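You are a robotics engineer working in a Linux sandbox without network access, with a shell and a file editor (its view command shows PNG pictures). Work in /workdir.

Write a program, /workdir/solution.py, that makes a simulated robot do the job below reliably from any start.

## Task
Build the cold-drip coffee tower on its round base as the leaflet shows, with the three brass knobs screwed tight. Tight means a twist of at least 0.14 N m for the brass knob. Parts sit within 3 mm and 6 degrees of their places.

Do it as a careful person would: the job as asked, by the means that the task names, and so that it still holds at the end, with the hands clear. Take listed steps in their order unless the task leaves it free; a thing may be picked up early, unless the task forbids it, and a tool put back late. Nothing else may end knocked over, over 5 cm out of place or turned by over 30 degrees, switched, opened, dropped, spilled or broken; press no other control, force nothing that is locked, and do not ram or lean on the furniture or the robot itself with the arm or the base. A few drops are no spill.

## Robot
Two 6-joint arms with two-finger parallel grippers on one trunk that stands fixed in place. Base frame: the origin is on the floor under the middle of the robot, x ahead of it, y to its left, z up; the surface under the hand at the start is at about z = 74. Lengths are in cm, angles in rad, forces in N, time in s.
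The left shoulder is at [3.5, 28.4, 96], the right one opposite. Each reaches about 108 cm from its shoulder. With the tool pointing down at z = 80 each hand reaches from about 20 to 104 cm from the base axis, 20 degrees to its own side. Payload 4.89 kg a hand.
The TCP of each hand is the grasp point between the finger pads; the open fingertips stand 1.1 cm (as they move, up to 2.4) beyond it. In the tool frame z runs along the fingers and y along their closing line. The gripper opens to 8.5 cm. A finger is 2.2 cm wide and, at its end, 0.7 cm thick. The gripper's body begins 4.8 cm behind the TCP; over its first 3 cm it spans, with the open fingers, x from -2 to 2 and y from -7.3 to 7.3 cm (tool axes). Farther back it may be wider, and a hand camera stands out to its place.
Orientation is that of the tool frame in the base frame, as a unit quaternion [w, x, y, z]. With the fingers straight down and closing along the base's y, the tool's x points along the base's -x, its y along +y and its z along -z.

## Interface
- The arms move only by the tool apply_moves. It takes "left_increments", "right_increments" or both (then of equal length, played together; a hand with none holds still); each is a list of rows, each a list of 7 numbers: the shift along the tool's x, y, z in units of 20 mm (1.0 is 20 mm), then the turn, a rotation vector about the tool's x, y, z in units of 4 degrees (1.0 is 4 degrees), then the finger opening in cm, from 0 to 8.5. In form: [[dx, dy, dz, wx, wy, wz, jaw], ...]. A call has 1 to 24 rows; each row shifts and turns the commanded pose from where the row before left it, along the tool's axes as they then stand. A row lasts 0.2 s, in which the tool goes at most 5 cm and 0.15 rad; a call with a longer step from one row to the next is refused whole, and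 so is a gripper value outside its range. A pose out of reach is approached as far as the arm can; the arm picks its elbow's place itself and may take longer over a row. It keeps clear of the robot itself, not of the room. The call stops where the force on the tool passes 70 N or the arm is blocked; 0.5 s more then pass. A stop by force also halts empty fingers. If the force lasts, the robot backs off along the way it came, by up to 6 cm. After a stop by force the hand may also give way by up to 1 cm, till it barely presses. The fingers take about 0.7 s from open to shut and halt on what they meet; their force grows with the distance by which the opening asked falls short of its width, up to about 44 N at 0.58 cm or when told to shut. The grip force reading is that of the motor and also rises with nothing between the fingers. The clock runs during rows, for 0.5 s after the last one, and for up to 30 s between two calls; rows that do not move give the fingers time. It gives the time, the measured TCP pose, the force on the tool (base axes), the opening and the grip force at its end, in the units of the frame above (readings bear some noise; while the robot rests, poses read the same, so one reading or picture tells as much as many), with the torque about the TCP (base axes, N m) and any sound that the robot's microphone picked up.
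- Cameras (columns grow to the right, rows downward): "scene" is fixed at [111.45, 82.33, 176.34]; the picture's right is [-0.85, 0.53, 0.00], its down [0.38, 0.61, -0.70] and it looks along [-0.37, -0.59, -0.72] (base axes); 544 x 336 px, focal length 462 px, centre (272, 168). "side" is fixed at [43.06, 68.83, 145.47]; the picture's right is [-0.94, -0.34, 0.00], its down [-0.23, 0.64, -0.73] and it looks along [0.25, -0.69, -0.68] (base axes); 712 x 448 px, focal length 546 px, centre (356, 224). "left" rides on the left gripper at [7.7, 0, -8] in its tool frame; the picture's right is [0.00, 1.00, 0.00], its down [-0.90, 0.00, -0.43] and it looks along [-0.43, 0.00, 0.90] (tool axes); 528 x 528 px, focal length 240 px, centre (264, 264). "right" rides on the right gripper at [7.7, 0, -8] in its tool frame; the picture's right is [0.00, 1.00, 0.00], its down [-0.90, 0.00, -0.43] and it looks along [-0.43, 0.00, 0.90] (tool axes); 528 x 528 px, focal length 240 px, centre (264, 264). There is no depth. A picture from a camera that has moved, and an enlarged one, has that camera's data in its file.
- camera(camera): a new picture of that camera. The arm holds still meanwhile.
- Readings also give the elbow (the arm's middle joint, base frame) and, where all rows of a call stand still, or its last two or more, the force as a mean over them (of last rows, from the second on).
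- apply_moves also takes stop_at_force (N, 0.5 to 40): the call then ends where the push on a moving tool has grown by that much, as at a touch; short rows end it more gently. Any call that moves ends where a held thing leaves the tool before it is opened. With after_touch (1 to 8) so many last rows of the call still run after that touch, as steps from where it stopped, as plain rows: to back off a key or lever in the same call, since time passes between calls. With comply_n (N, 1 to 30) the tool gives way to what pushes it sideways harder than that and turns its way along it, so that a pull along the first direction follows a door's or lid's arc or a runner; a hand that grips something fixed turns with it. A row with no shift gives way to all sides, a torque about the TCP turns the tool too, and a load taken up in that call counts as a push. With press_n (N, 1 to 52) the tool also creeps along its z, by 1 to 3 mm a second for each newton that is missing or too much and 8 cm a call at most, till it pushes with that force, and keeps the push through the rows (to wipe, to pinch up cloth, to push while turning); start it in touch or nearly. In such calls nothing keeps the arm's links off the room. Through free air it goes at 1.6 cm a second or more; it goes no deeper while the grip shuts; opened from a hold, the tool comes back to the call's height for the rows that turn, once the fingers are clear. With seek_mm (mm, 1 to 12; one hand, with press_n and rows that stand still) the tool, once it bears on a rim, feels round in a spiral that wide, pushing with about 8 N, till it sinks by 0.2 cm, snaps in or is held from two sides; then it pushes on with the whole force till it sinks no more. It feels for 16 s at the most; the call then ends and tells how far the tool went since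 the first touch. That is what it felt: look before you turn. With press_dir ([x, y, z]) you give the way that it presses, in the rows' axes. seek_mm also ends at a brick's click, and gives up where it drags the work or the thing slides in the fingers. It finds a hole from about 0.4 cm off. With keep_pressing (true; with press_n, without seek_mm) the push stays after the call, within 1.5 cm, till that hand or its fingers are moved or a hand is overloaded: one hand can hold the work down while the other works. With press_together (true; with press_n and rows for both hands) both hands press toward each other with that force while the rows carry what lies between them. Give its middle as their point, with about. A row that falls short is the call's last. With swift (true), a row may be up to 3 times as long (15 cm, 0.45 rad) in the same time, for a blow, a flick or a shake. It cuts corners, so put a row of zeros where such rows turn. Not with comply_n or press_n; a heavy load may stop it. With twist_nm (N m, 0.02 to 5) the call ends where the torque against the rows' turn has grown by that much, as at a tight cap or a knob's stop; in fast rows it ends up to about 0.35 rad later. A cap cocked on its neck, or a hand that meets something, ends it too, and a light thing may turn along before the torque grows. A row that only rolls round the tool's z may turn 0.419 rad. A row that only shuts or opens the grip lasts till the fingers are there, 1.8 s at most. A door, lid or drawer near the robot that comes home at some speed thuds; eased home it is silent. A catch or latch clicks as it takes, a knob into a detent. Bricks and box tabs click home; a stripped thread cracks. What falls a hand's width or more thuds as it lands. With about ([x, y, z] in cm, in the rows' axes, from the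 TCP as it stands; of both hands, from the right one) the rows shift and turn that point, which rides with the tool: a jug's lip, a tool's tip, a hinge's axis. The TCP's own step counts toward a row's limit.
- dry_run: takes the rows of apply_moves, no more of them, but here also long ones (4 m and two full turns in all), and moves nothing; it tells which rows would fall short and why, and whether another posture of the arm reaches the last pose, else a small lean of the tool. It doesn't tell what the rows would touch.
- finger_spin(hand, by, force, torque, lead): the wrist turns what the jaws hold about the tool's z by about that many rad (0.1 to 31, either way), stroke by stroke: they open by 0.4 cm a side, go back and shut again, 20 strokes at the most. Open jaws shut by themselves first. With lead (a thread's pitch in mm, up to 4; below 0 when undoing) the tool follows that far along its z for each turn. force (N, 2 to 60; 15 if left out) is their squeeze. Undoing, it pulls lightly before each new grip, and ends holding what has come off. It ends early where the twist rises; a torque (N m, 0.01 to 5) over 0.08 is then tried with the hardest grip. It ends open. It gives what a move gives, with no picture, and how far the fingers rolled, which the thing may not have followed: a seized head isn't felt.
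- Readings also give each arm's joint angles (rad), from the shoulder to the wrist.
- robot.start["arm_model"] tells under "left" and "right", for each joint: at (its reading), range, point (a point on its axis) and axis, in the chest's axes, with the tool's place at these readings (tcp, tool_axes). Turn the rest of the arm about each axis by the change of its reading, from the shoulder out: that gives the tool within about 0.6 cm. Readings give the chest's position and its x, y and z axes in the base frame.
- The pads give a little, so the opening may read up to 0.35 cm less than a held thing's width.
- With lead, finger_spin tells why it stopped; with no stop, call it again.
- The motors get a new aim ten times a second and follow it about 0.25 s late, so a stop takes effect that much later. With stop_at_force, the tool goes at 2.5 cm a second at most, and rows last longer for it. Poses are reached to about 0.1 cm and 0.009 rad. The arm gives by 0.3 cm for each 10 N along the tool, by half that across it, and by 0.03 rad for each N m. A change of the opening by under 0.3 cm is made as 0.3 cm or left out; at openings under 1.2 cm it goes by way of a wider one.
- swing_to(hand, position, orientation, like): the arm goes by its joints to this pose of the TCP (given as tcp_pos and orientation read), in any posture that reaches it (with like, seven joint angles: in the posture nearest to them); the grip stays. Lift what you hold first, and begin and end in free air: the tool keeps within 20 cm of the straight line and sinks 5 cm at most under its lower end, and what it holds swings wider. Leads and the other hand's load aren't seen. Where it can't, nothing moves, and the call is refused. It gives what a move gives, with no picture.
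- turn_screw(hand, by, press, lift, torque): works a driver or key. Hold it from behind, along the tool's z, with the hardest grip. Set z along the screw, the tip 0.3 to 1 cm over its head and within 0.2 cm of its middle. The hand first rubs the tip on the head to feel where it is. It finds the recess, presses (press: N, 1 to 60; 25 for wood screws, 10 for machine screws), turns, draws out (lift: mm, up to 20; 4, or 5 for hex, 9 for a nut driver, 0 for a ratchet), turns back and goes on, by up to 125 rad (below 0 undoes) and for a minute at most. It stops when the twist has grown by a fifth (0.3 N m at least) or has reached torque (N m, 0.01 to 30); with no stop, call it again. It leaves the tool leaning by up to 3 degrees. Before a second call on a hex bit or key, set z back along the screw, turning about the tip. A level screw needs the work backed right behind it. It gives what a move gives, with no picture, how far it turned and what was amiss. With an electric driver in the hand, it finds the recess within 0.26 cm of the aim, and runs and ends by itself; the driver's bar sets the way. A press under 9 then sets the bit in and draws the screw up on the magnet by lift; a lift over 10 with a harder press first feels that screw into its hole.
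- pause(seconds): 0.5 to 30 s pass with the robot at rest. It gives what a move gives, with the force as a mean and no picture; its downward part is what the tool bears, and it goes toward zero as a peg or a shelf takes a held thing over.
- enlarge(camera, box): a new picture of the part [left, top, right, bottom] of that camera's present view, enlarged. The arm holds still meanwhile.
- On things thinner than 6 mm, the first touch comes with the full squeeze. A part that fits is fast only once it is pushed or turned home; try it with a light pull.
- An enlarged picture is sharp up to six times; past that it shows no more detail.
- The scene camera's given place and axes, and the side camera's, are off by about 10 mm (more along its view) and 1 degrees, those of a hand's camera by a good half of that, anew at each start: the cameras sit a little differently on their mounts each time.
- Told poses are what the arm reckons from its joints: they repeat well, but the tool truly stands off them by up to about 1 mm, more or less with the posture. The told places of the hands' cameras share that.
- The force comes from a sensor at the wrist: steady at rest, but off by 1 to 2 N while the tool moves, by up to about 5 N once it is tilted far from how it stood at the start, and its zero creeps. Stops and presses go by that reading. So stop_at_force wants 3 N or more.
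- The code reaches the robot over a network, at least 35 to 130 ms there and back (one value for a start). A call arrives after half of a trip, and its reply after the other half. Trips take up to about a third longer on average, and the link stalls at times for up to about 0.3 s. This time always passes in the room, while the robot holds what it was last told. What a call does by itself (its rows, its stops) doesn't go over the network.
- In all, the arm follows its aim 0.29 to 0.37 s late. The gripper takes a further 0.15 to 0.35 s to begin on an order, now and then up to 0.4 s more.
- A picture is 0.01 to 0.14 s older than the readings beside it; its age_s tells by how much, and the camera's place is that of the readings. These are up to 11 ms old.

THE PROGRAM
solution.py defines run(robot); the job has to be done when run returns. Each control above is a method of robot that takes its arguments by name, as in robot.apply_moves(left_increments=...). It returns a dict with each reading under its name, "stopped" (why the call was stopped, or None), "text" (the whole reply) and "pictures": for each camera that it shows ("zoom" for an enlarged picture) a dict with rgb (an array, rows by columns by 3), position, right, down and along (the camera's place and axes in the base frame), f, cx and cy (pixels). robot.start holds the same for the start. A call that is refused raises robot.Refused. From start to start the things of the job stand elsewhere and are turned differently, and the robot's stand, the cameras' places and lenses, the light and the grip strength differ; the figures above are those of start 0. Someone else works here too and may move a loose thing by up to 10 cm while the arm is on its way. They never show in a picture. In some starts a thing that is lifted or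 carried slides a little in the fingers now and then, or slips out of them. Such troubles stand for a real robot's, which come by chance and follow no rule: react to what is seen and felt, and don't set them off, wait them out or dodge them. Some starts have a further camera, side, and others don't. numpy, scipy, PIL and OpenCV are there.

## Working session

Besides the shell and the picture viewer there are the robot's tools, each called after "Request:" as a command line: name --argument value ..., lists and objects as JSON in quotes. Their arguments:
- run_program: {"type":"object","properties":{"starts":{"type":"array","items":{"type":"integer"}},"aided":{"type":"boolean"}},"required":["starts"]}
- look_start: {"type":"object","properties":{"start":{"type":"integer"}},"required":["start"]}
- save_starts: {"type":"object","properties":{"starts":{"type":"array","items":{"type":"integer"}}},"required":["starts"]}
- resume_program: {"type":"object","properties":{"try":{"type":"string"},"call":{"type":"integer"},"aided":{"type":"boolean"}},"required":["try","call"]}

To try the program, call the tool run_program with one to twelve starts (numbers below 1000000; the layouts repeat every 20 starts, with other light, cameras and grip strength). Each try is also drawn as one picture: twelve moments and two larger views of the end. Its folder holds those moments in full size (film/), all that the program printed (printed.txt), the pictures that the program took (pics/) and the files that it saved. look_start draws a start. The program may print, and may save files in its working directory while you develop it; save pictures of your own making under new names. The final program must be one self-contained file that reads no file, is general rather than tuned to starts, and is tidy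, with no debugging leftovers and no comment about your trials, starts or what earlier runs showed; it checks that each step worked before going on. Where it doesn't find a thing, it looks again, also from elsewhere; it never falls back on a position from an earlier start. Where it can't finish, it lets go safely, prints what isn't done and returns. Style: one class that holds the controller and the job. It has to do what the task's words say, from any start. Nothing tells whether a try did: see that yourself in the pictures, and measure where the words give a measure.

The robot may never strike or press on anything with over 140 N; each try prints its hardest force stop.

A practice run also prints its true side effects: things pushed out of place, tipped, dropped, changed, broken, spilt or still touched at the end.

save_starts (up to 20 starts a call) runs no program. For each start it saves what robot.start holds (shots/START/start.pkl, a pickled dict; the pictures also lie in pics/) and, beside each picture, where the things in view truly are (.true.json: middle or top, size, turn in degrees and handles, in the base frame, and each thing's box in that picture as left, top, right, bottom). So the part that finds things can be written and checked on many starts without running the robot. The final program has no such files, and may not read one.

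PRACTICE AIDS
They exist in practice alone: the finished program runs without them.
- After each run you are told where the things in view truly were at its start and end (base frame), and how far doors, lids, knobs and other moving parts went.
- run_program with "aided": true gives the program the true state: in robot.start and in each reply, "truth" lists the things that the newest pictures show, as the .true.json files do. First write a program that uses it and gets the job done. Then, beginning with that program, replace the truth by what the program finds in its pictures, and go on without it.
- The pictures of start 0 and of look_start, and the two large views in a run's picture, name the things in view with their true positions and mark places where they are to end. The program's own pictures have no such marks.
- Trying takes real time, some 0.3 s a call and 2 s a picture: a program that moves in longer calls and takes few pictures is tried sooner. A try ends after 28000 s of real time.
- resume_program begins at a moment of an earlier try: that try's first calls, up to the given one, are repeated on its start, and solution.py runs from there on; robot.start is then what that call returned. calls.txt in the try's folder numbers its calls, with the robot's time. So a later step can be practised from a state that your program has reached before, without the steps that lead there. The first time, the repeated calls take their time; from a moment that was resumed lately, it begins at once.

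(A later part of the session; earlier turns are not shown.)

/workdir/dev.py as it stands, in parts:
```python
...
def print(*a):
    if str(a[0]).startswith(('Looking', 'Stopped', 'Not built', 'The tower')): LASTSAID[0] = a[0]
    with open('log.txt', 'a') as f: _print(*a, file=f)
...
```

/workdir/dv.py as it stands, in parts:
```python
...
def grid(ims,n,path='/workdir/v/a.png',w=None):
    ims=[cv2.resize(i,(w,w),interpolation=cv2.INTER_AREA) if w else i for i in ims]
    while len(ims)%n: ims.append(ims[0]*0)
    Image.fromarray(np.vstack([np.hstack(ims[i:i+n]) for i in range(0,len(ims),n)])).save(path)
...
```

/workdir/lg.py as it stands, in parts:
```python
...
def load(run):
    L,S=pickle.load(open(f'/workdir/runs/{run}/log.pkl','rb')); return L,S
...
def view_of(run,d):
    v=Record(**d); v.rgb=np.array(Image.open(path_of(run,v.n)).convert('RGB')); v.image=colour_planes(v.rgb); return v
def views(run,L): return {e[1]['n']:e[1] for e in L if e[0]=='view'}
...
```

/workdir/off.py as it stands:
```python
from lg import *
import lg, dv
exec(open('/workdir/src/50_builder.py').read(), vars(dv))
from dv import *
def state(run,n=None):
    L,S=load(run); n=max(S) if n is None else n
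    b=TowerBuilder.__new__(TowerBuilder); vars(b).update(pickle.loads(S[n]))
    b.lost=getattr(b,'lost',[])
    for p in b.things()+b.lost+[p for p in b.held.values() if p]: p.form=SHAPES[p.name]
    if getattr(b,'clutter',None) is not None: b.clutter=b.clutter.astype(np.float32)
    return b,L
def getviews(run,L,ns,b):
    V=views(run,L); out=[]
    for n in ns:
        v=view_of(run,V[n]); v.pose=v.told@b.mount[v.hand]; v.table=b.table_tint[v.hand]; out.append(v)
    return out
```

```bash
cd /workdir && cat dv.py; python3 lg.py 018_start300 416 421 422 425 433 436
```

```text
import glob,pickle,time
from PIL import Image
exec(''.join(open(f).read() for f in sorted(glob.glob('/workdir/src/*.py')) if int(f.split('/')[-1][:2])<50))
def mkview(h,r,pic,mount=np.eye(4)):
    q=r[h+'_orientation']; tool=pose_of(r[h+'_tcp_pos'],Rotation.from_quat([*q[1:],q[0]]).as_matrix())
    told=pose_of(pic['position'],Rotation.from_matrix(np.array([pic['right'],pic['down'],pic['along']]).T).as_matrix())
    return Record(other_arm=(np.zeros((1,1,3)),np.zeros(1)),hand=h,image=colour_planes(pic['rgb']),rgb=pic['rgb'],told=told,pose=told@mount,f=pic['f'],middle=np.array([pic['cx'],pic['cy']]),tool=tool,gap=min(8.5,r[h+'_finger_gap']))
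def draw(view,items,scale=1,screens=()):
    a=view.rgb if hasattr(view,'rgb') else (np.clip(np.exp(view.image[...,:1])-12,0,255).repeat(3,2)).astype(np.uint8)
    a=cv2.resize(a,None,fx=scale,fy=scale,interpolation=cv2.INTER_CUBIC)
    for form,pose in items:
        P,_,_=seen_edges(view,form,pose,screens)
        for u,v in project(view,P)*scale:
            if 0<=u<a.shape[1] and 0<=v<a.shape[0]: a[int(v):int(v)+1+(scale>1),int(u):int(u)+1+(scale>1)]=(0,255,0)
    return a
def grid(ims,n,path='/workdir/v/a.png',w=None):
    ims=[cv2.resize(i,(w,w),interpolation=cv2.INTER_AREA) if w else i for i in ims]
    while len(ims)%n: ims.append(ims[0]*0)
    Image.fromarray(np.vstack([np.hstack(ims[i:i+n]) for i in range(0,len(ims),n)])).save(path)
np.set_printoptions(precision=2,suppress=True,linewidth=170)
TN={'tower base':'base','cork coaster':'coaster','drip carafe':'carafe','funnel lid':'funnel','coffee basket':'basket','water flask':'flask'}
def tposes(T):
    o={}
    for x in T:
        n=TN.get(x['name'],x['name'])
        if n in SHAPES: o.setdefault(n,[]).append(upright(np.array(x['centre'])-SHAPES[n].height/2*Z,np.radians(x['yaw']+90)))
    return o
```

View /workdir/v/a.png

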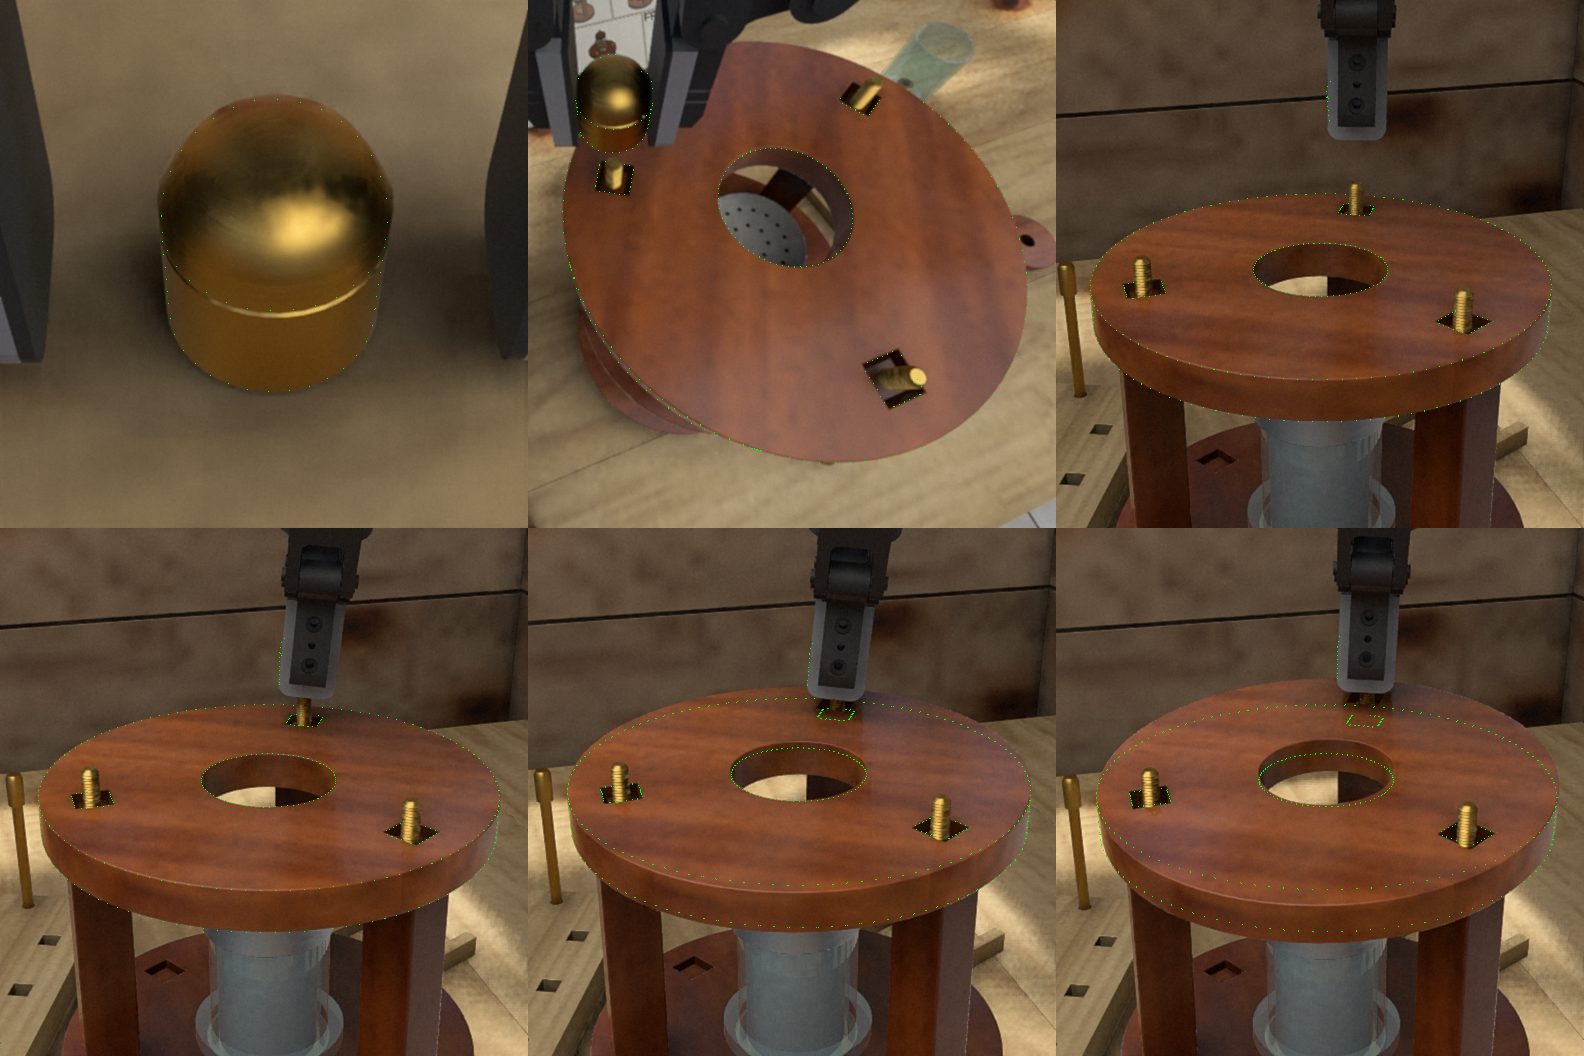

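```bash
cd /workdir
awk '/== valve/{f=1} f' runs/018_start298/log.txt | cut -c1-150 | head -70
```

```text
== valve stem #534 t1065 left grade 13.9 pick [54.9 30.8 88.3] lean [ -0. -16.] yaw -0 goal [73.1 -3.1 99.4] yaw -31
      fit valve stem [536] q0.47 d[-0.42 -1.31 -0.  ] r[ 0. -0. -0.]
      fit valve stem [539] q0.45 d[ 0.22 -0.2  -0.  ] r[ 0. -0.  0.]
      gap 1.19 F[0.3, 1.1, 1.0]
      joint flask [545, 546] q0.61 d[1.12 1.18 0.29] r[ 0. -0.  0.] 
      joint valve stem [545, 546] q0.77 d[-0.01  0.32  0.05] r[ 0.  -0.1 -0. ] 0.61
         hand valve stem q0.77 mm[1.  0.7 0.1] r[-0.1  0.   0. ]
      joint flask [548, 549] q0.61 d[ 0.09 -0.06  0.21] r[ 0. -0.  0.] 
      joint valve stem [548, 549] q0.80 d[-0.02  0.37  0.64] r[ 0.1 -0.   0. ] 0.61
         hand valve stem q0.80 mm[-0.1  0.1 -0.6] r[-0.1  0.   0. ]
      over seat 9.09 
      over seat 4.12 
      joint flask [556, 557] q0.62 d[-0.12 -0.24 -0.26] r[ 0. -0. -0.] 
      joint valve stem [556, 557] q0.77 d[-0.47 -0.09 -0.96] r[ 0.2  0.4 -0. ] 0.62
         hand valve stem q0.77 mm[-0.4 -0.2  1.1] r[ 0.   0.5 -0. ]
      over seat 2.98 
   #562 apply_ {'stop_at_force': 5.0} z113.09 F[-1.0, 0.6, 1.8] gap1.16 stopped in row 24  
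      over seat -0.03 
      release over seat -0.03
      joint flask [565, 566] q0.65 d[ 0.13  0.26 -0.29] r[ 0. -0.  0.] 
      joint valve stem [565, 566] q0.65 d[ 0.5   0.13 -0.82] r[-0.8 -1.1  0. ] 0.65
   CHECK valve stem q0.65 mm[ 0.02 -0.35 -0.48] lean 1.4
== flask lid #567 t1126 right grade 15.0 pick [ 73.9 -50.5  77. ] lean [ 0. -8.] yaw -0 goal [ 73.3  -2.9 108.3] yaw 29
      fit flask lid [569] q0.94 d[ 0.31 -0.35 -0.01] r[0. 0. 0.]
      fit flask lid [572] q0.86 d[ 0.01  0.08 -0.01] r[0. 0. 0.]
      gap 5.80 F[0.7, 0.8, -0.1]
      joint flask [578, 579] q0.62 d[-0.93 -1.08  0.03] r[ 0. -0. -0.] 
      joint flask lid [578, 579] q0.83 d[ 0.09  0.21 -0.21] r[ 0.  -0.1  0. ] 0.62
    SLID hand flask lid q0.83 mm[1.2 0.4 0.6] r[ 0.   2.3 -0. ]
      joint flask [581, 582] q0.62 d[ 0.3  -0.09 -0.01] r[ 0.  0. -0.] 
      joint flask lid [581, 582] q0.80 d[ 0.43 -0.04  0.43] r[-0. -0.  0.] 0.63
         hand flask lid q0.80 mm[-0.4 -0.2 -0.4] r[ 0.  0. -0.]
   #587 apply_ {'stop_at_force': 5.0} z115.58 F[0.5, 0.9, 1.4] gap5.80 stopped in row 14  
      over seat 4.26 CAUGHT flask lid
      joint flask [589, 590] q0.63 d[-0.31 -0.09 -0.16] r[-0. -0.  0.] 
      joint flask lid [589, 590] q0.77 d[-0.01  0.02 -0.01] r[-0. -0. -0.] 0.63
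         hand flask lid q0.77 mm[0.4 0.1 0.2] r[ 0.1  0.  -0. ]
   #593 apply_ {'stop_at_force': 5.0} z115.58 F[0.2, 0.8, 1.0] gap5.80 stopped in row 14  
      over seat 4.25 CAUGHT flask lid
   #599 apply_ {'stop_at_force': 5.0} z115.58 F[0.7, 0.6, 0.9] gap5.80 stopped in row 14  
      over seat 4.25 CAUGHT flask lid
   #605 apply_ {'stop_at_force': 5.0} z115.59 F[0.8, 0.8, 1.2] gap5.80 stopped in row 13  
      over seat 4.26 CAUGHT flask lid
   #609 apply_ {'stop_at_force': 5.0} z115.57 F[0.3, 0.8, 0.9] gap5.80 stopped in row 14  
      over seat 4.24 CAUGHT flask lid
   #615 apply_ {'stop_at_force': 5.0} z115.58 F[0.7, 0.7, 1.1] gap5.80 stopped in row 14  
      over seat 4.25 CAUGHT flask lid
   #621 apply_ {'stop_at_force': 5.0} z115.57 F[0.2, 0.7, 0.8] gap5.80 stopped in row 13  
      over seat 4.24 CAUGHT flask lid
   #624 apply_ {'stop_at_force': 5.0} z115.57 F[0.7, 0.9, 0.9] gap5.80 stopped in row 14  
      over seat 4.24 CAUGHT flask lid
      joint flask [626, 627] q0.62 d[ 0.03  0.13 -0.04] r[ 0. -0.  0.] 
      joint flask lid [626, 627] q0.80 d[-0.05 -0.01  0.05] r[-0.1  0.   0. ] 0.62
         hand flask lid q0.80 mm[-0.2  0.1  0. ] r[ 0.1  0.1 -0. ]
   #632 apply_ {'stop_at_force': 5.0} z115.60 F[0.7, 0.6, 0.5] gap5.80 stopped in row 14  
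      over seat 4.27 CAUGHT flask lid
ended: catches
calls 632 real 2537 s cpu 100
```

```bash
cd /workdir && python3 lg.py 018_start298 539 565 566 579 589 590
```

```text
(no output)
```

View /workdir/v/a.png

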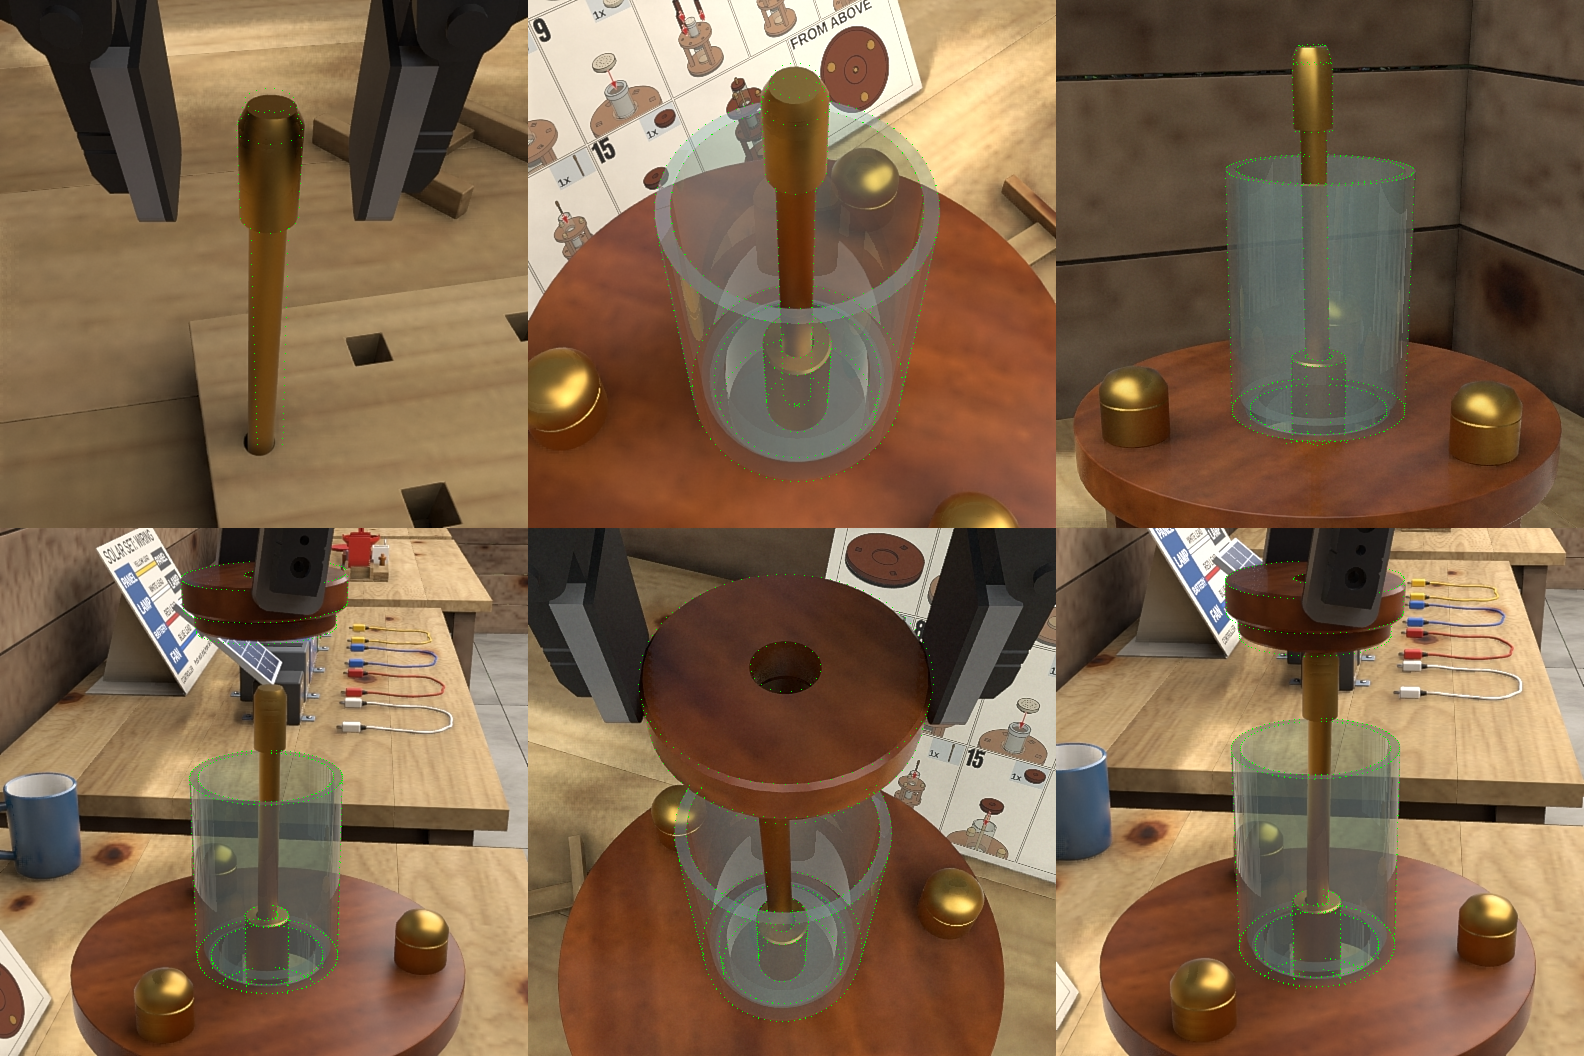

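```bash
cd /workdir && for s in 295 296 297; do grep -a -B6 -A4 "slipped out" runs/018_start$s/log.txt | head -12 | cut -c1-200; done; python3 - <<'E'
from lg import *
ims=[]
for s in (295,296,297):
    run=f'018_start{s}'; L,S=load(run); V=views(run,L); ns=sorted(V)[-10:]; print(ns)
    ims+=[view_of(run,V[n]).rgb[::-1,::-1] for n in (ns[0],ns[2],ns[3])]
grid(ims,3,w=500)
E
```

```text
   CHECK short post q0.87 mm[0.16 0.3  0.55] lean 0.0
== short post #310 t537 left grade 15.7 pick [63.2 28.5 86.3] lean [0. 0.] yaw 65 goal [75.8 -5.9 89.3] yaw -66
      fit short post [312] q0.94 d[1.27 0.36 0.  ] r[-0.  -0.   0.3]
      fit short post [315] q0.96 d[0.16 0.01 0.  ] r[-0.  -0.   0.2]
      gap 2.00 F[-0.1, 0.3, 1.3]
   #320 apply_ {} z109.99 F[-0.7, 0.1, 1.2] gap0.00 stopped in row 19  heard: thud | stopped in row 19 (left hand): the held thing left the tool; the commanded pose is now the measured one
Looking again: the short post slipped out of the fingers.
STOCK at 320 Looking again: the short post slipped out of the fingers.
tower moved [-0.   -0.14 -0.03]
identify [328, 330]  MISSING ['short post'] []
ended: halt
calls 344 real 903 s cpu 56
   CHECK basket q0.87 mm[-0.43 -0.09 -0.11] lean 0.3
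== shower disk #258 t420 right grade 15.6 pick [ 69.9 -28.4  77. ] lean [-0. -0.] yaw -40 goal [72.8 11.9 95.8] yaw 29
      fit shower disk [260] q0.95 d[0.55 0.82 0.01] r[-0. -0.  0.]
      fit shower disk [263] q0.95 d[ 0.15 -0.17  0.01] r[-0. -0.  0.]
      gap 4.91 F[0.4, -0.1, 0.5]
   #267 apply_ {} z104.98 F[0.4, 0.1, -0.5] gap3.01 stopped in row 10  heard: thud | stopped in row 10 (right hand): the held thing left the tool; the commanded pose is now the measured one
Looking again: the shower disk slipped out of the fingers.
STOCK at 267 Looking again: the shower disk slipped out of the fingers.
tower moved [-0.03 -0.05  0.  ]
identify [278, 280] showe[ 61.7 -38. ]0.52 MISSING [] []
ended: halt
calls 294 real 724 s cpu 50
   CHECK brew cylinder q0.72 mm[-0.12  0.33  0.86] lean 0.1
== basket #236 t376 right grade 16.7 pick [ 52.4 -36.2  80.9] lean [-0. -0.] yaw -0 goal [68.  -3.1 89.9] yaw 18
      fit basket [238] q0.89 d[-0.03  0.5  -0.  ] r[-0. -0.  0.]
      fit basket [241] q0.87 d[-0.15 -0.23 -0.  ] r[-0. -0.  0.]
      gap 4.91 F[-0.4, 1.4, 2.2]
   #244 apply_ {} z84.88 F[0.4, 0.4, -0.1] gap3.84 stopped in row 3 ( stopped in row 3 (right hand): the held thing left the tool; the commanded pose is now the measured one
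Looking again: the basket slipped out of the fingers.
STOCK at 244 Looking again: the basket slipped out of the fingers.
tower moved [-0.03 -0.03  0.06]
identify [253, 255]  MISSING ['basket'] [('basket', array([ 57., -35.]), np.float64(0.13)), ('basket', array([ 60., -35.]), np.float64(0.1)), ('basket', array([ 40., -43.]), np.float64(0.05))]
ended: halt
calls 269 real 619 s cpu 45
[324, 325, 328, 330, 333, 335, 337, 339, 341, 343]
[271, 274, 278, 280, 283, 285, 287, 289, 291, 293]
[247, 249, 253, 255, 258, 260, 262, 264, 266, 268]
```

View /workdir/v/a.png

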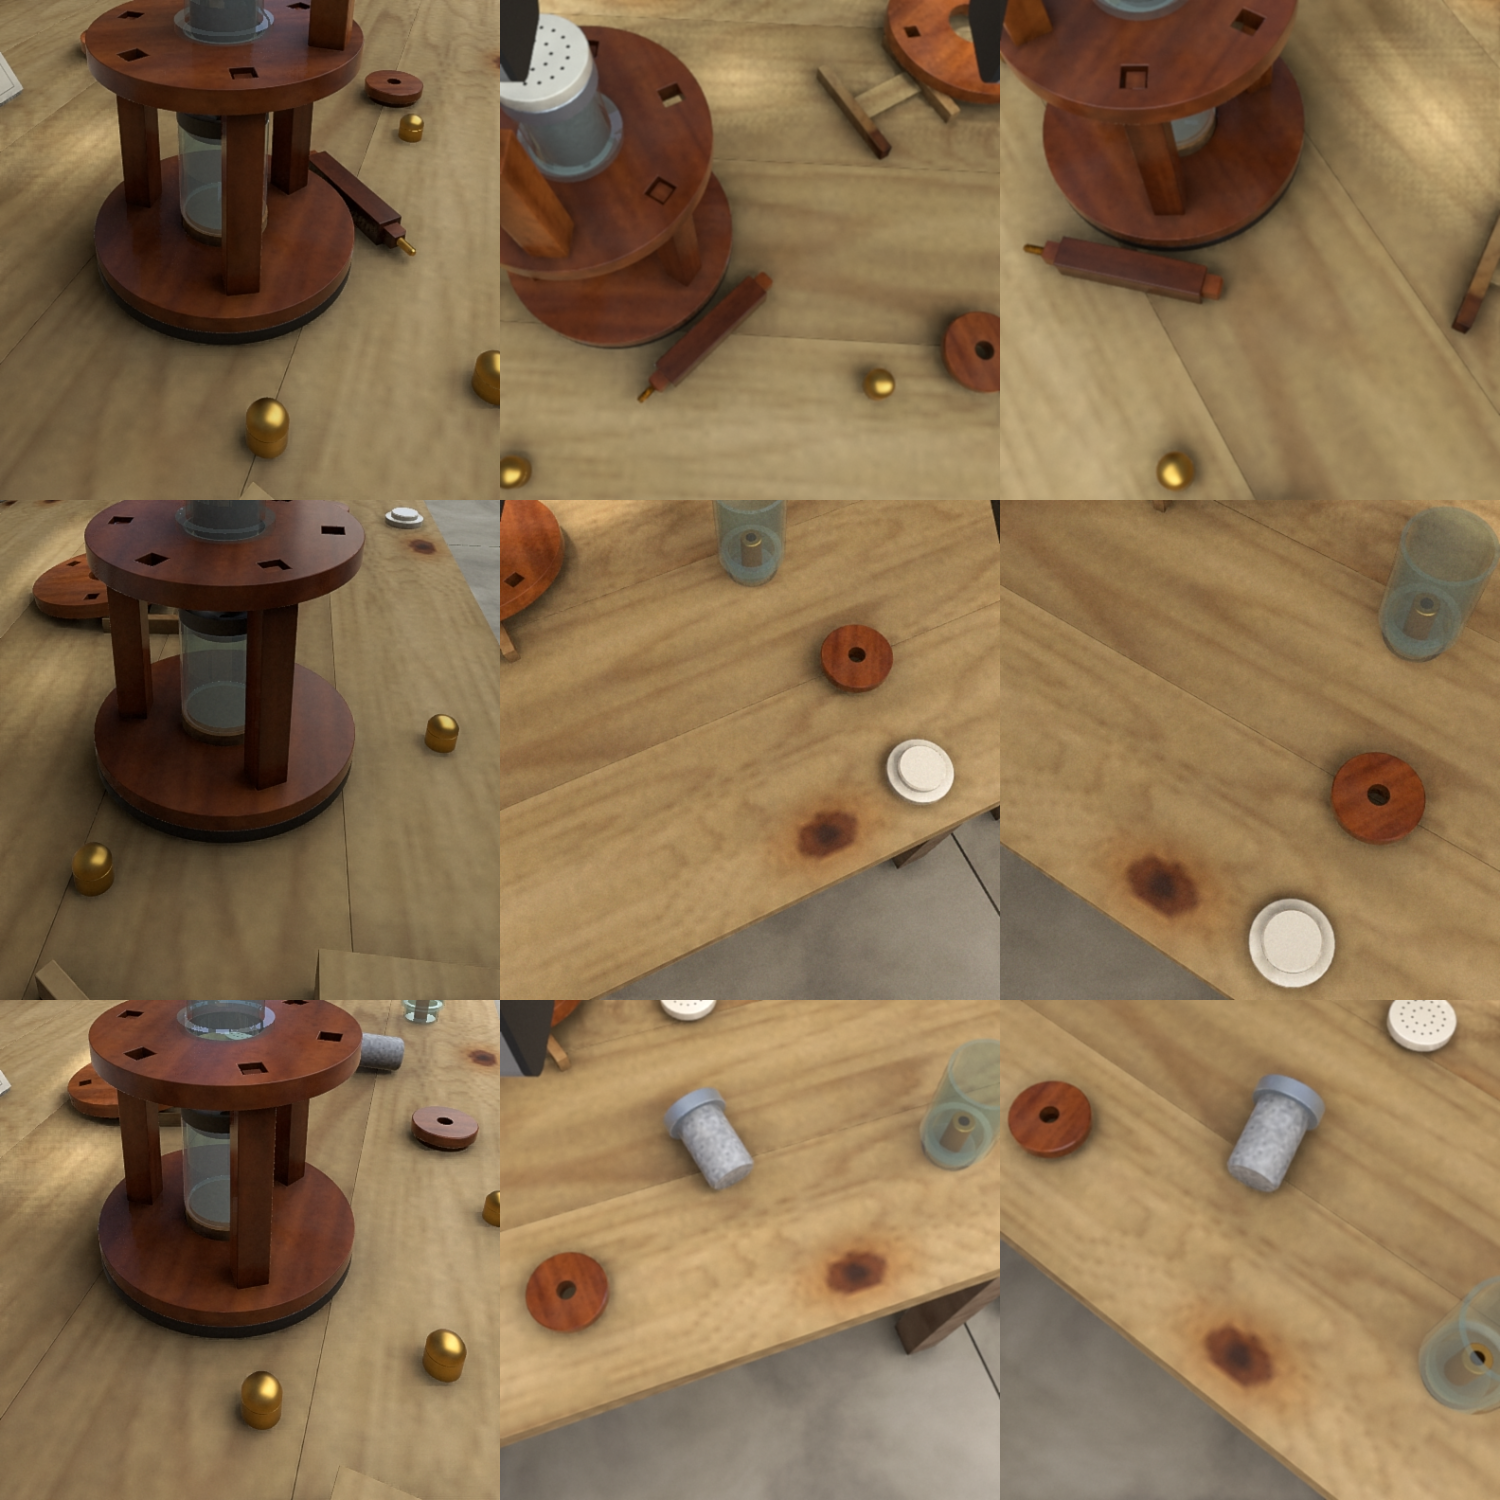

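```bash
cd /workdir && awk '/== short post/{f=1} f' runs/017_start299/log.txt | grep -av "apply_" | cut -c1-130 | uniq | head -42; awk '/== short post/{f=1} f' runs/017_start299/log.txt | grep -a "==\|CHECK\|Looking" | head; python3 -c "
import json,glob
f=glob.glob('shots/0/**/*scene*.true.json',recursive=True)[0]
d=json.load(open(f)); d=d if isinstance(d,list) else d.get('things',d)
for x in d: print({k:v for k,v in x.items() if k in ('name','centre','size','middle')})"
```

```text
== short post #290 t507 left grade 16.8 pick [60.2 21.6 86.3] lean [0. 0.] yaw -81 goal [60.9  0.7 89.4] yaw -5
      fit short post [292] q0.94 d[0.55 0.76 0.  ] r[-0.   0.   0.2]
      fit short post [295] q0.94 d[ 0.19  0.15 -0.  ] r[-0.   0.  -0.4]
      gap 2.00 F[0.1, -0.3, 0.9]
      joint middle shelf [300, 301] q0.72 d[-0.95 -0.77 -0.99] r[ 0.  -0.  -0.1] 
      joint short post [300, 301] q0.92 d[-0.01 -0.04 -0.23] r[-0.1  0.   0. ] 0.70
         hand short post q0.92 mm[-0.5  0.3 -1.7] r[ 0.2  0.3 -0. ]
      joint middle shelf [303, 304] q0.72 d[ 0.11  0.34 -0.26] r[ 0.  -0.  -0.2] 
      joint short post [303, 304] q0.93 d[-0.01 -0.02 -0.81] r[-0.1  0.   0. ] 0.72
         hand short post q0.93 mm[0.  0.1 0.8] r[ 0.1 -0.  -0. ]
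      over seat 1.13 CAUGHT short post
      joint middle shelf [309, 310] q0.73 d[-0.16 -0.33  0.02] r[ 0.  -0.  -0.2] 
      joint short post [309, 310] q0.91 d[ 0.03 -0.04 -0.16] r[-0. -0. -0.] 0.73
         hand short post q0.91 mm[-0.5  0.1  0.3] r[ 0.1 -0.1  0. ]
      over seat 1.13 CAUGHT short post
      over seat 1.14 CAUGHT short post
      over seat 1.12 CAUGHT short post
      over seat 1.13 CAUGHT short post
      over seat 1.14 CAUGHT short post
      joint middle shelf [347, 348] q0.73 d[ 0.01 -0.16  0.21] r[ 0.  -0.  -0.1] 
      joint short post [347, 348] q0.91 d[ 0.02 -0.05 -0.07] r[-0. -0.  0.] 0.74
         hand short post q0.91 mm[ 0.5 -0.2  0. ] r[ 0.   0.1 -0. ]
      over seat 1.12 CAUGHT short post
      over seat 1.13 CAUGHT short post
      over seat 1.12 CAUGHT short post
      over seat 1.10 CAUGHT short post
      over seat 1.13 CAUGHT short post
      over seat 1.12 CAUGHT short post
      joint middle shelf [390, 391] q0.74 d[ 0.37 -0.02  0.21] r[ 0.  -0.  -0.3] 
      joint short post [390, 391] q0.92 d[ 0.04  0.02 -0.12] r[0. 0. 0.] 0.74
         hand short post q0.92 mm[-0.5  0.   0. ] r[-0.1 -0.1 -0. ]
      over seat 1.14 CAUGHT short post
      over seat 1.13 CAUGHT short post
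      over seat 1.12 CAUGHT short post
      over seat 1.11 CAUGHT short post
      over seat 1.13 CAUGHT short post
      over seat 1.12 CAUGHT short post
      joint middle shelf [428, 429] q0.75 d[-0.21  0.04  0.14] r[ 0.  -0.  -0.4] 
      joint short post [428, 429] q0.93 d[ 0.04  0.03 -0.14] r[-0.  0.  0.] 0.75
         hand short post q0.93 mm[ 0.4  0.2 -0.3] r[-0. -0. -0.]
      over seat 1.15 CAUGHT short post
      over seat 1.14 CAUGHT short post
== short post #290 t507 left grade 16.8 pick [60.2 21.6 86.3] lean [0. 0.] yaw -81 goal [60.9  0.7 89.4] yaw -5
Looking again: the short post would not enter its seat.
STOCK at 591 Looking again: the short post would not enter its seat.
== short post #603 t972 left grade 16.8 pick [60.2 21.7 86.3] lean [-0. -0.] yaw -81 goal [60.9  0.9 89.2] yaw -8
   CHECK short post q0.90 mm[-0.15  0.19 -0.9 ] lean 0.0
== short post #625 t1007 left grade 16.0 pick [59.2 27.5 86.3] lean [0. 0.] yaw -81 goal [69.1 -5.7 89.2] yaw -70
   CHECK short post q0.87 mm[ 0.11 -0.1   0.24] lean 0.0
== short post #648 t1046 left grade 15.9 pick [58.3 33.4 86.3] lean [0. 0.] yaw -81 goal [71.1  4.9 89.2] yaw -40
   CHECK short post q0.80 mm[ 0.07 -0.27  0.14] lean 0.2
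== top shelf #675 t1094 right grade 17.3 pick [ 76.7 -20.2  77.7] lean [ 0. -0.] yaw -12 goal [67.1  0.1 99.8] yaw 30
{'name': 'tower base', 'centre': [72.4, -3.4, 75.2], 'size': [17.6, 17.6, 2.4]}
{'name': 'long post', 'centre': [65.2, 27.7, 83.2], 'size': [2.0, 2.0, 14.7]}
{'name': 'long post', 'centre': [62.9, 22.1, 83.2], 'size': [2.0, 2.0, 14.7]}
{'name': 'long post', 'centre': [60.7, 16.5, 83.2], 'size': [2.0, 2.0, 14.7]}
{'name': 'short post', 'centre': [59.6, 29.9, 82.4], 'size': [2.0, 2.0, 13.1]}
{'name': 'short post', 'centre': [57.3, 24.4, 82.4], 'size': [2.0, 2.0, 13.1]}
{'name': 'short post', 'centre': [55.1, 18.8, 82.4], 'size': [2.0, 2.0, 13.1]}
{'name': 'middle shelf', 'centre': [87.1, 33.2, 75.7], 'size': [15.9, 15.9, 1.4]}
{'name': 'top shelf', 'centre': [84.6, -24.0, 75.9], 'size': [15.9, 15.9, 1.4]}
{'name': 'cork coaster', 'centre': [86.2, 7.4, 74.6], 'size': [5.8, 5.8, 1.2]}
{'name': 'drip carafe', 'centre': [64.7, -21.1, 77.6], 'size': [5.8, 5.8, 7.3]}
{'name': 'funnel lid', 'centre': [56.3, -18.1, 74.9], 'size': [5.6, 5.6, 1.8]}
{'name': 'brew cylinder', 'centre': [63.7, -29.2, 78.3], 'size': [5.6, 5.6, 8.6]}
{'name': 'coffee basket', 'centre': [65.5, -48.7, 77.3], 'size': [4.8, 4.8, 6.7]}
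{'name': 'shower disk', 'centre': [56.4, -45.4, 74.8], 'size': [5.0, 5.0, 1.6]}
{'name': 'water flask', 'centre': [88.2, -38.7, 79.0], 'size': [5.7, 5.7, 10.0]}
```

```bash
cd /workdir && python3 - <<'E'
from off import *
ims=[]
for s in (295,296,297,298,299,300):
    b,L=state(f'018_start{s}',min(load(f'018_start{s}')[1]))
    a=(255-b.clutter*200).astype(np.uint8)[::-1,::-1]; ims.append(np.dstack([a]*3))
grid(ims,2)
run='018_start295'; L,S=load(run); V=views(run,L)
grid([view_of(run,V[n]).rgb[::-1,::-1] for n in (339,341,343,333,335,337)],3,'/workdir/v/b.png',w=440)
E
```

```text
(no output)
```

View /workdir/v/a.png

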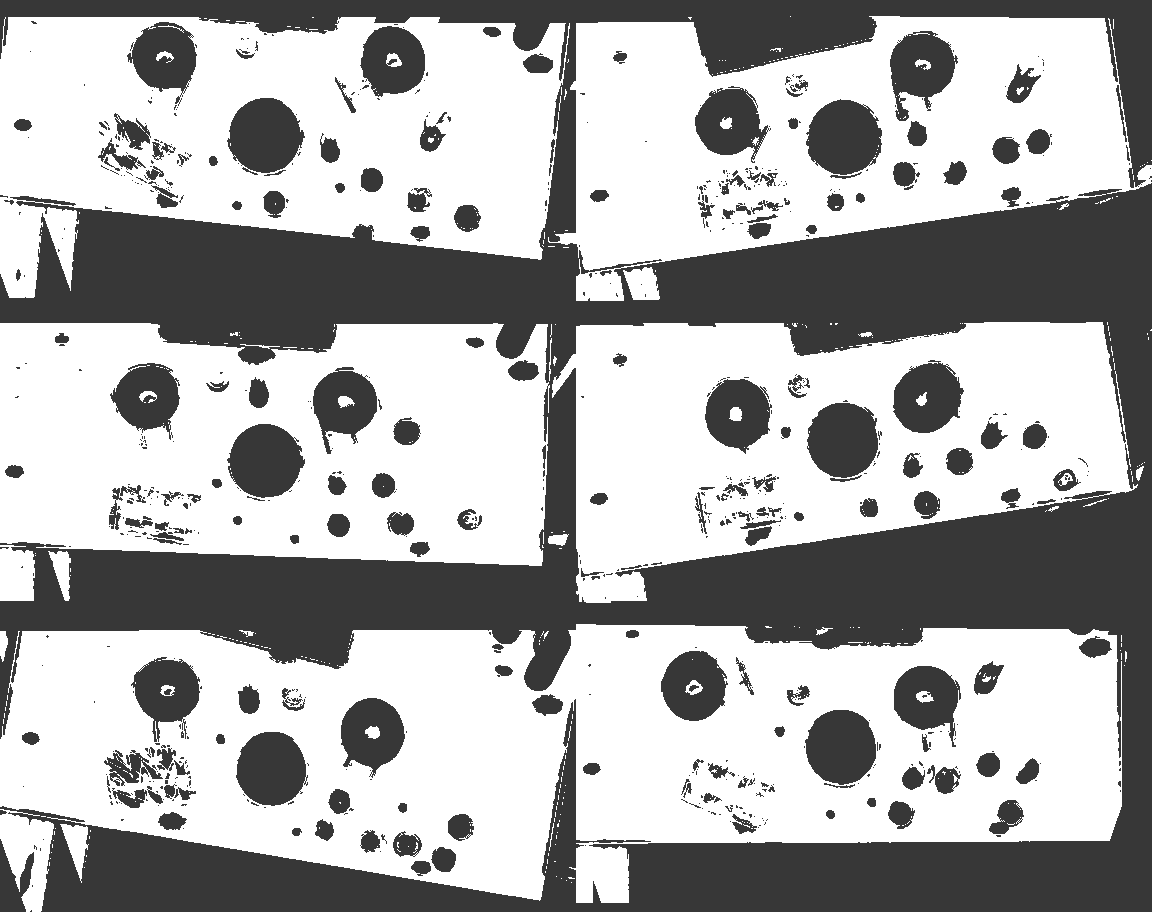

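View /workdir/v/b.png

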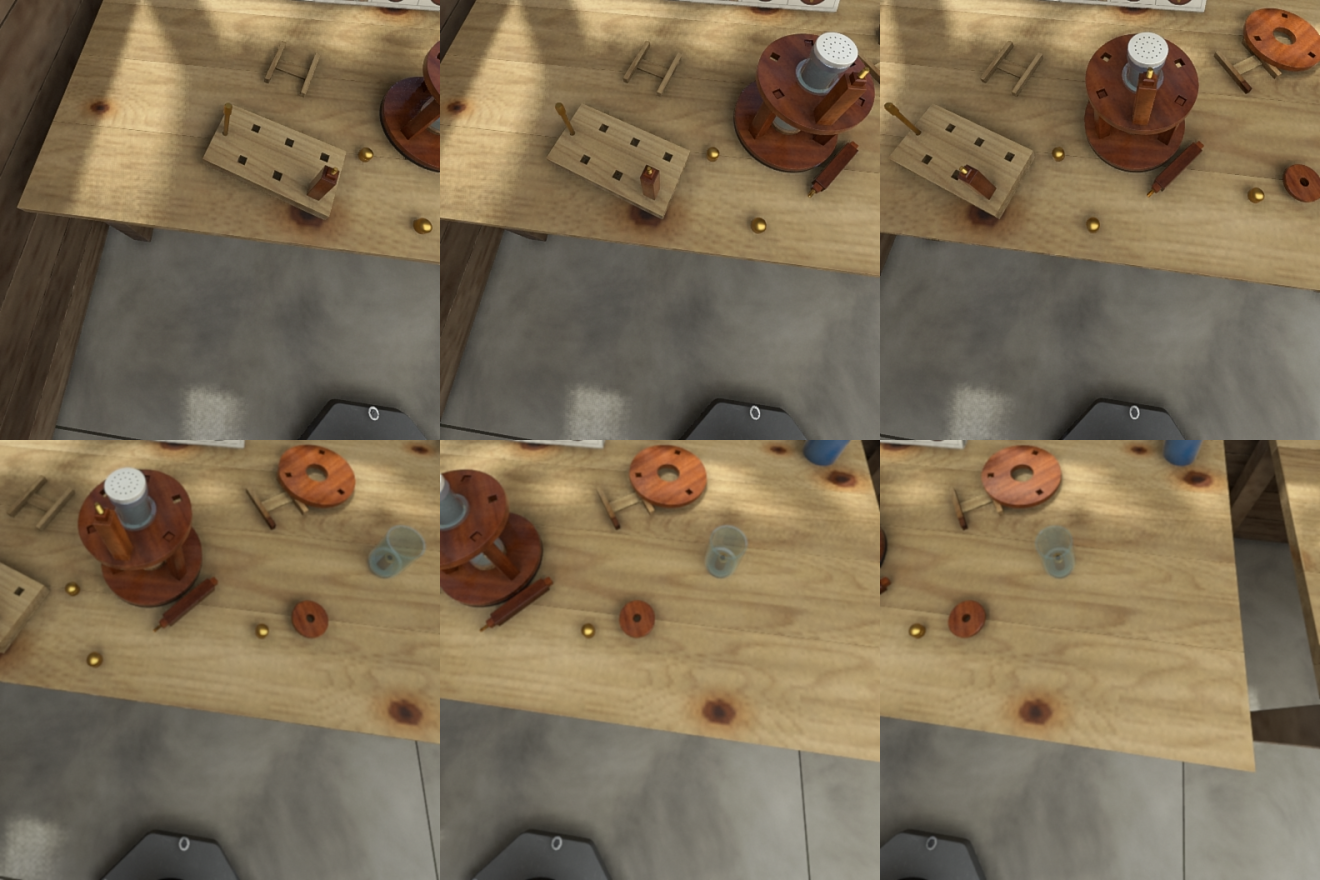

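```bash
cd /workdir && grep -a "middle shelf\|tower moved\|Looking" runs/017_start299/log.txt | cut -c1-130 | head -24; cat runs/01[578]*/log.txt | grep -a "CHECK" | awk '{n=$2; if ($3 !~ /^q/) {n=n"_"$3; q=$4} else q=$3; sub("q","",q); s[n]+=q; c[n]++; if (!(n in m) || q<m[n]) m[n]=q} END {for (n in s) printf "%s n%d mean %.2f min %.2f\n", n, c[n], s[n]/c[n], m[n]}'; cat runs/01[578]*/log.txt | grep -a "== \|CAUGHT" | awk '/==/{if(n&&c)print n,c; n=$2" "$3; c=0} /CAUGHT/{c++}' | sort | tr '\n' ';'
```

```text
== middle shelf #180 t314 left grade 17.3 pick [88.4 30.2 76.8] lean [-5.  8.] yaw -25 goal [67.   0.2 88.9] yaw -10
      fit middle shelf [182] q0.96 d[-1.05  1.09  1.71] r[ 0.1 -0.3  0.1]
      fit middle shelf [185] q0.96 d[-0.22  0.14  0.17] r[0.1 0.1 0. ]
      joint middle shelf [190, 191] q0.95 d[-0.   -0.25 -0.67] r[-0.1  0.1 -0.1] 0.75 0.89 0.86
         hand middle shelf q0.95 mm[-0.3  0.  -1.1] r[-0.2  0.   1.2]
      joint middle shelf [193, 194] q0.96 d[-0.25  0.03 -0.13] r[-0. -0. -0.] 0.60 0.91 0.87
         hand middle shelf q0.96 mm[ 0.2 -0.   0.2] r[ 0. -0.  0.]
      joint middle shelf [203, 204] q0.94 d[ 0.07 -0.62  0.63] r[ 0.  -0.  -0.1] 0.54 0.97 0.86
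   CHECK middle shelf q0.94 mm[-0.53 -0.1   0.57] lean 0.1
      joint middle shelf [215, 216] q0.88 d[0.46 0.2  0.35] r[-0.   0.   0.2] 
      joint middle shelf [218, 219] q0.87 d[ 0.14  0.03 -0.03] r[-0. -0. -0.] 
      joint middle shelf [225, 226] q0.89 d[ 0.01 -0.05  0.04] r[ 0. -0. -0.] 
Looking again: the basket was not where it had been seen.
STOCK at 229 Looking again: the basket was not where it had been seen.
tower moved [0.06 0.03 0.11]
      joint middle shelf [300, 301] q0.72 d[-0.95 -0.77 -0.99] r[ 0.  -0.  -0.1] 
      joint middle shelf [303, 304] q0.72 d[ 0.11  0.34 -0.26] r[ 0.  -0.  -0.2] 
      joint middle shelf [309, 310] q0.73 d[-0.16 -0.33  0.02] r[ 0.  -0.  -0.2] 
      joint middle shelf [347, 348] q0.73 d[ 0.01 -0.16  0.21] r[ 0.  -0.  -0.1] 
      joint middle shelf [390, 391] q0.74 d[ 0.37 -0.02  0.21] r[ 0.  -0.  -0.3] 
      joint middle shelf [428, 429] q0.75 d[-0.21  0.04  0.14] r[ 0.  -0.  -0.4] 
tower moved [0.07 0.02 0.  ]
      joint middle shelf [451, 452] q0.68 d[-0.72 -0.2   0.02] r[ 0.  -0.  -0.3] 
      joint middle shelf [454, 455] q0.70 d[0.21 0.1  0.21] r[ 0.  -0.   0.1] 
top_shelf n10 mean 0.94 min 0.87
funnel n18 mean 0.80 min 0.70
coaster n18 mean 0.94 min 0.92
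flask_lid n3 mean 0.84 min 0.83
basket n15 mean 0.84 min 0.80
flask n6 mean 0.66 min 0.60
long_post n48 mean 0.90 min 0.84
knob n22 mean 0.88 min 0.68
brew_cylinder n16 mean 0.72 min 0.69
middle_shelf n16 mean 0.94 min 0.88
valve_stem n6 mean 0.63 min 0.44
short_post n36 mean 0.86 min 0.76
shower_disk n14 mean 0.92 min 0.89
carafe n18 mean 0.80 min 0.75
brew cylinder 1;flask lid 6;flask lid 9;knob #1088 52;knob #380 1;knob #411 15;knob #461 52;knob #481 22;knob #780 52;long post 1;short post 52;top shelf 3;
```

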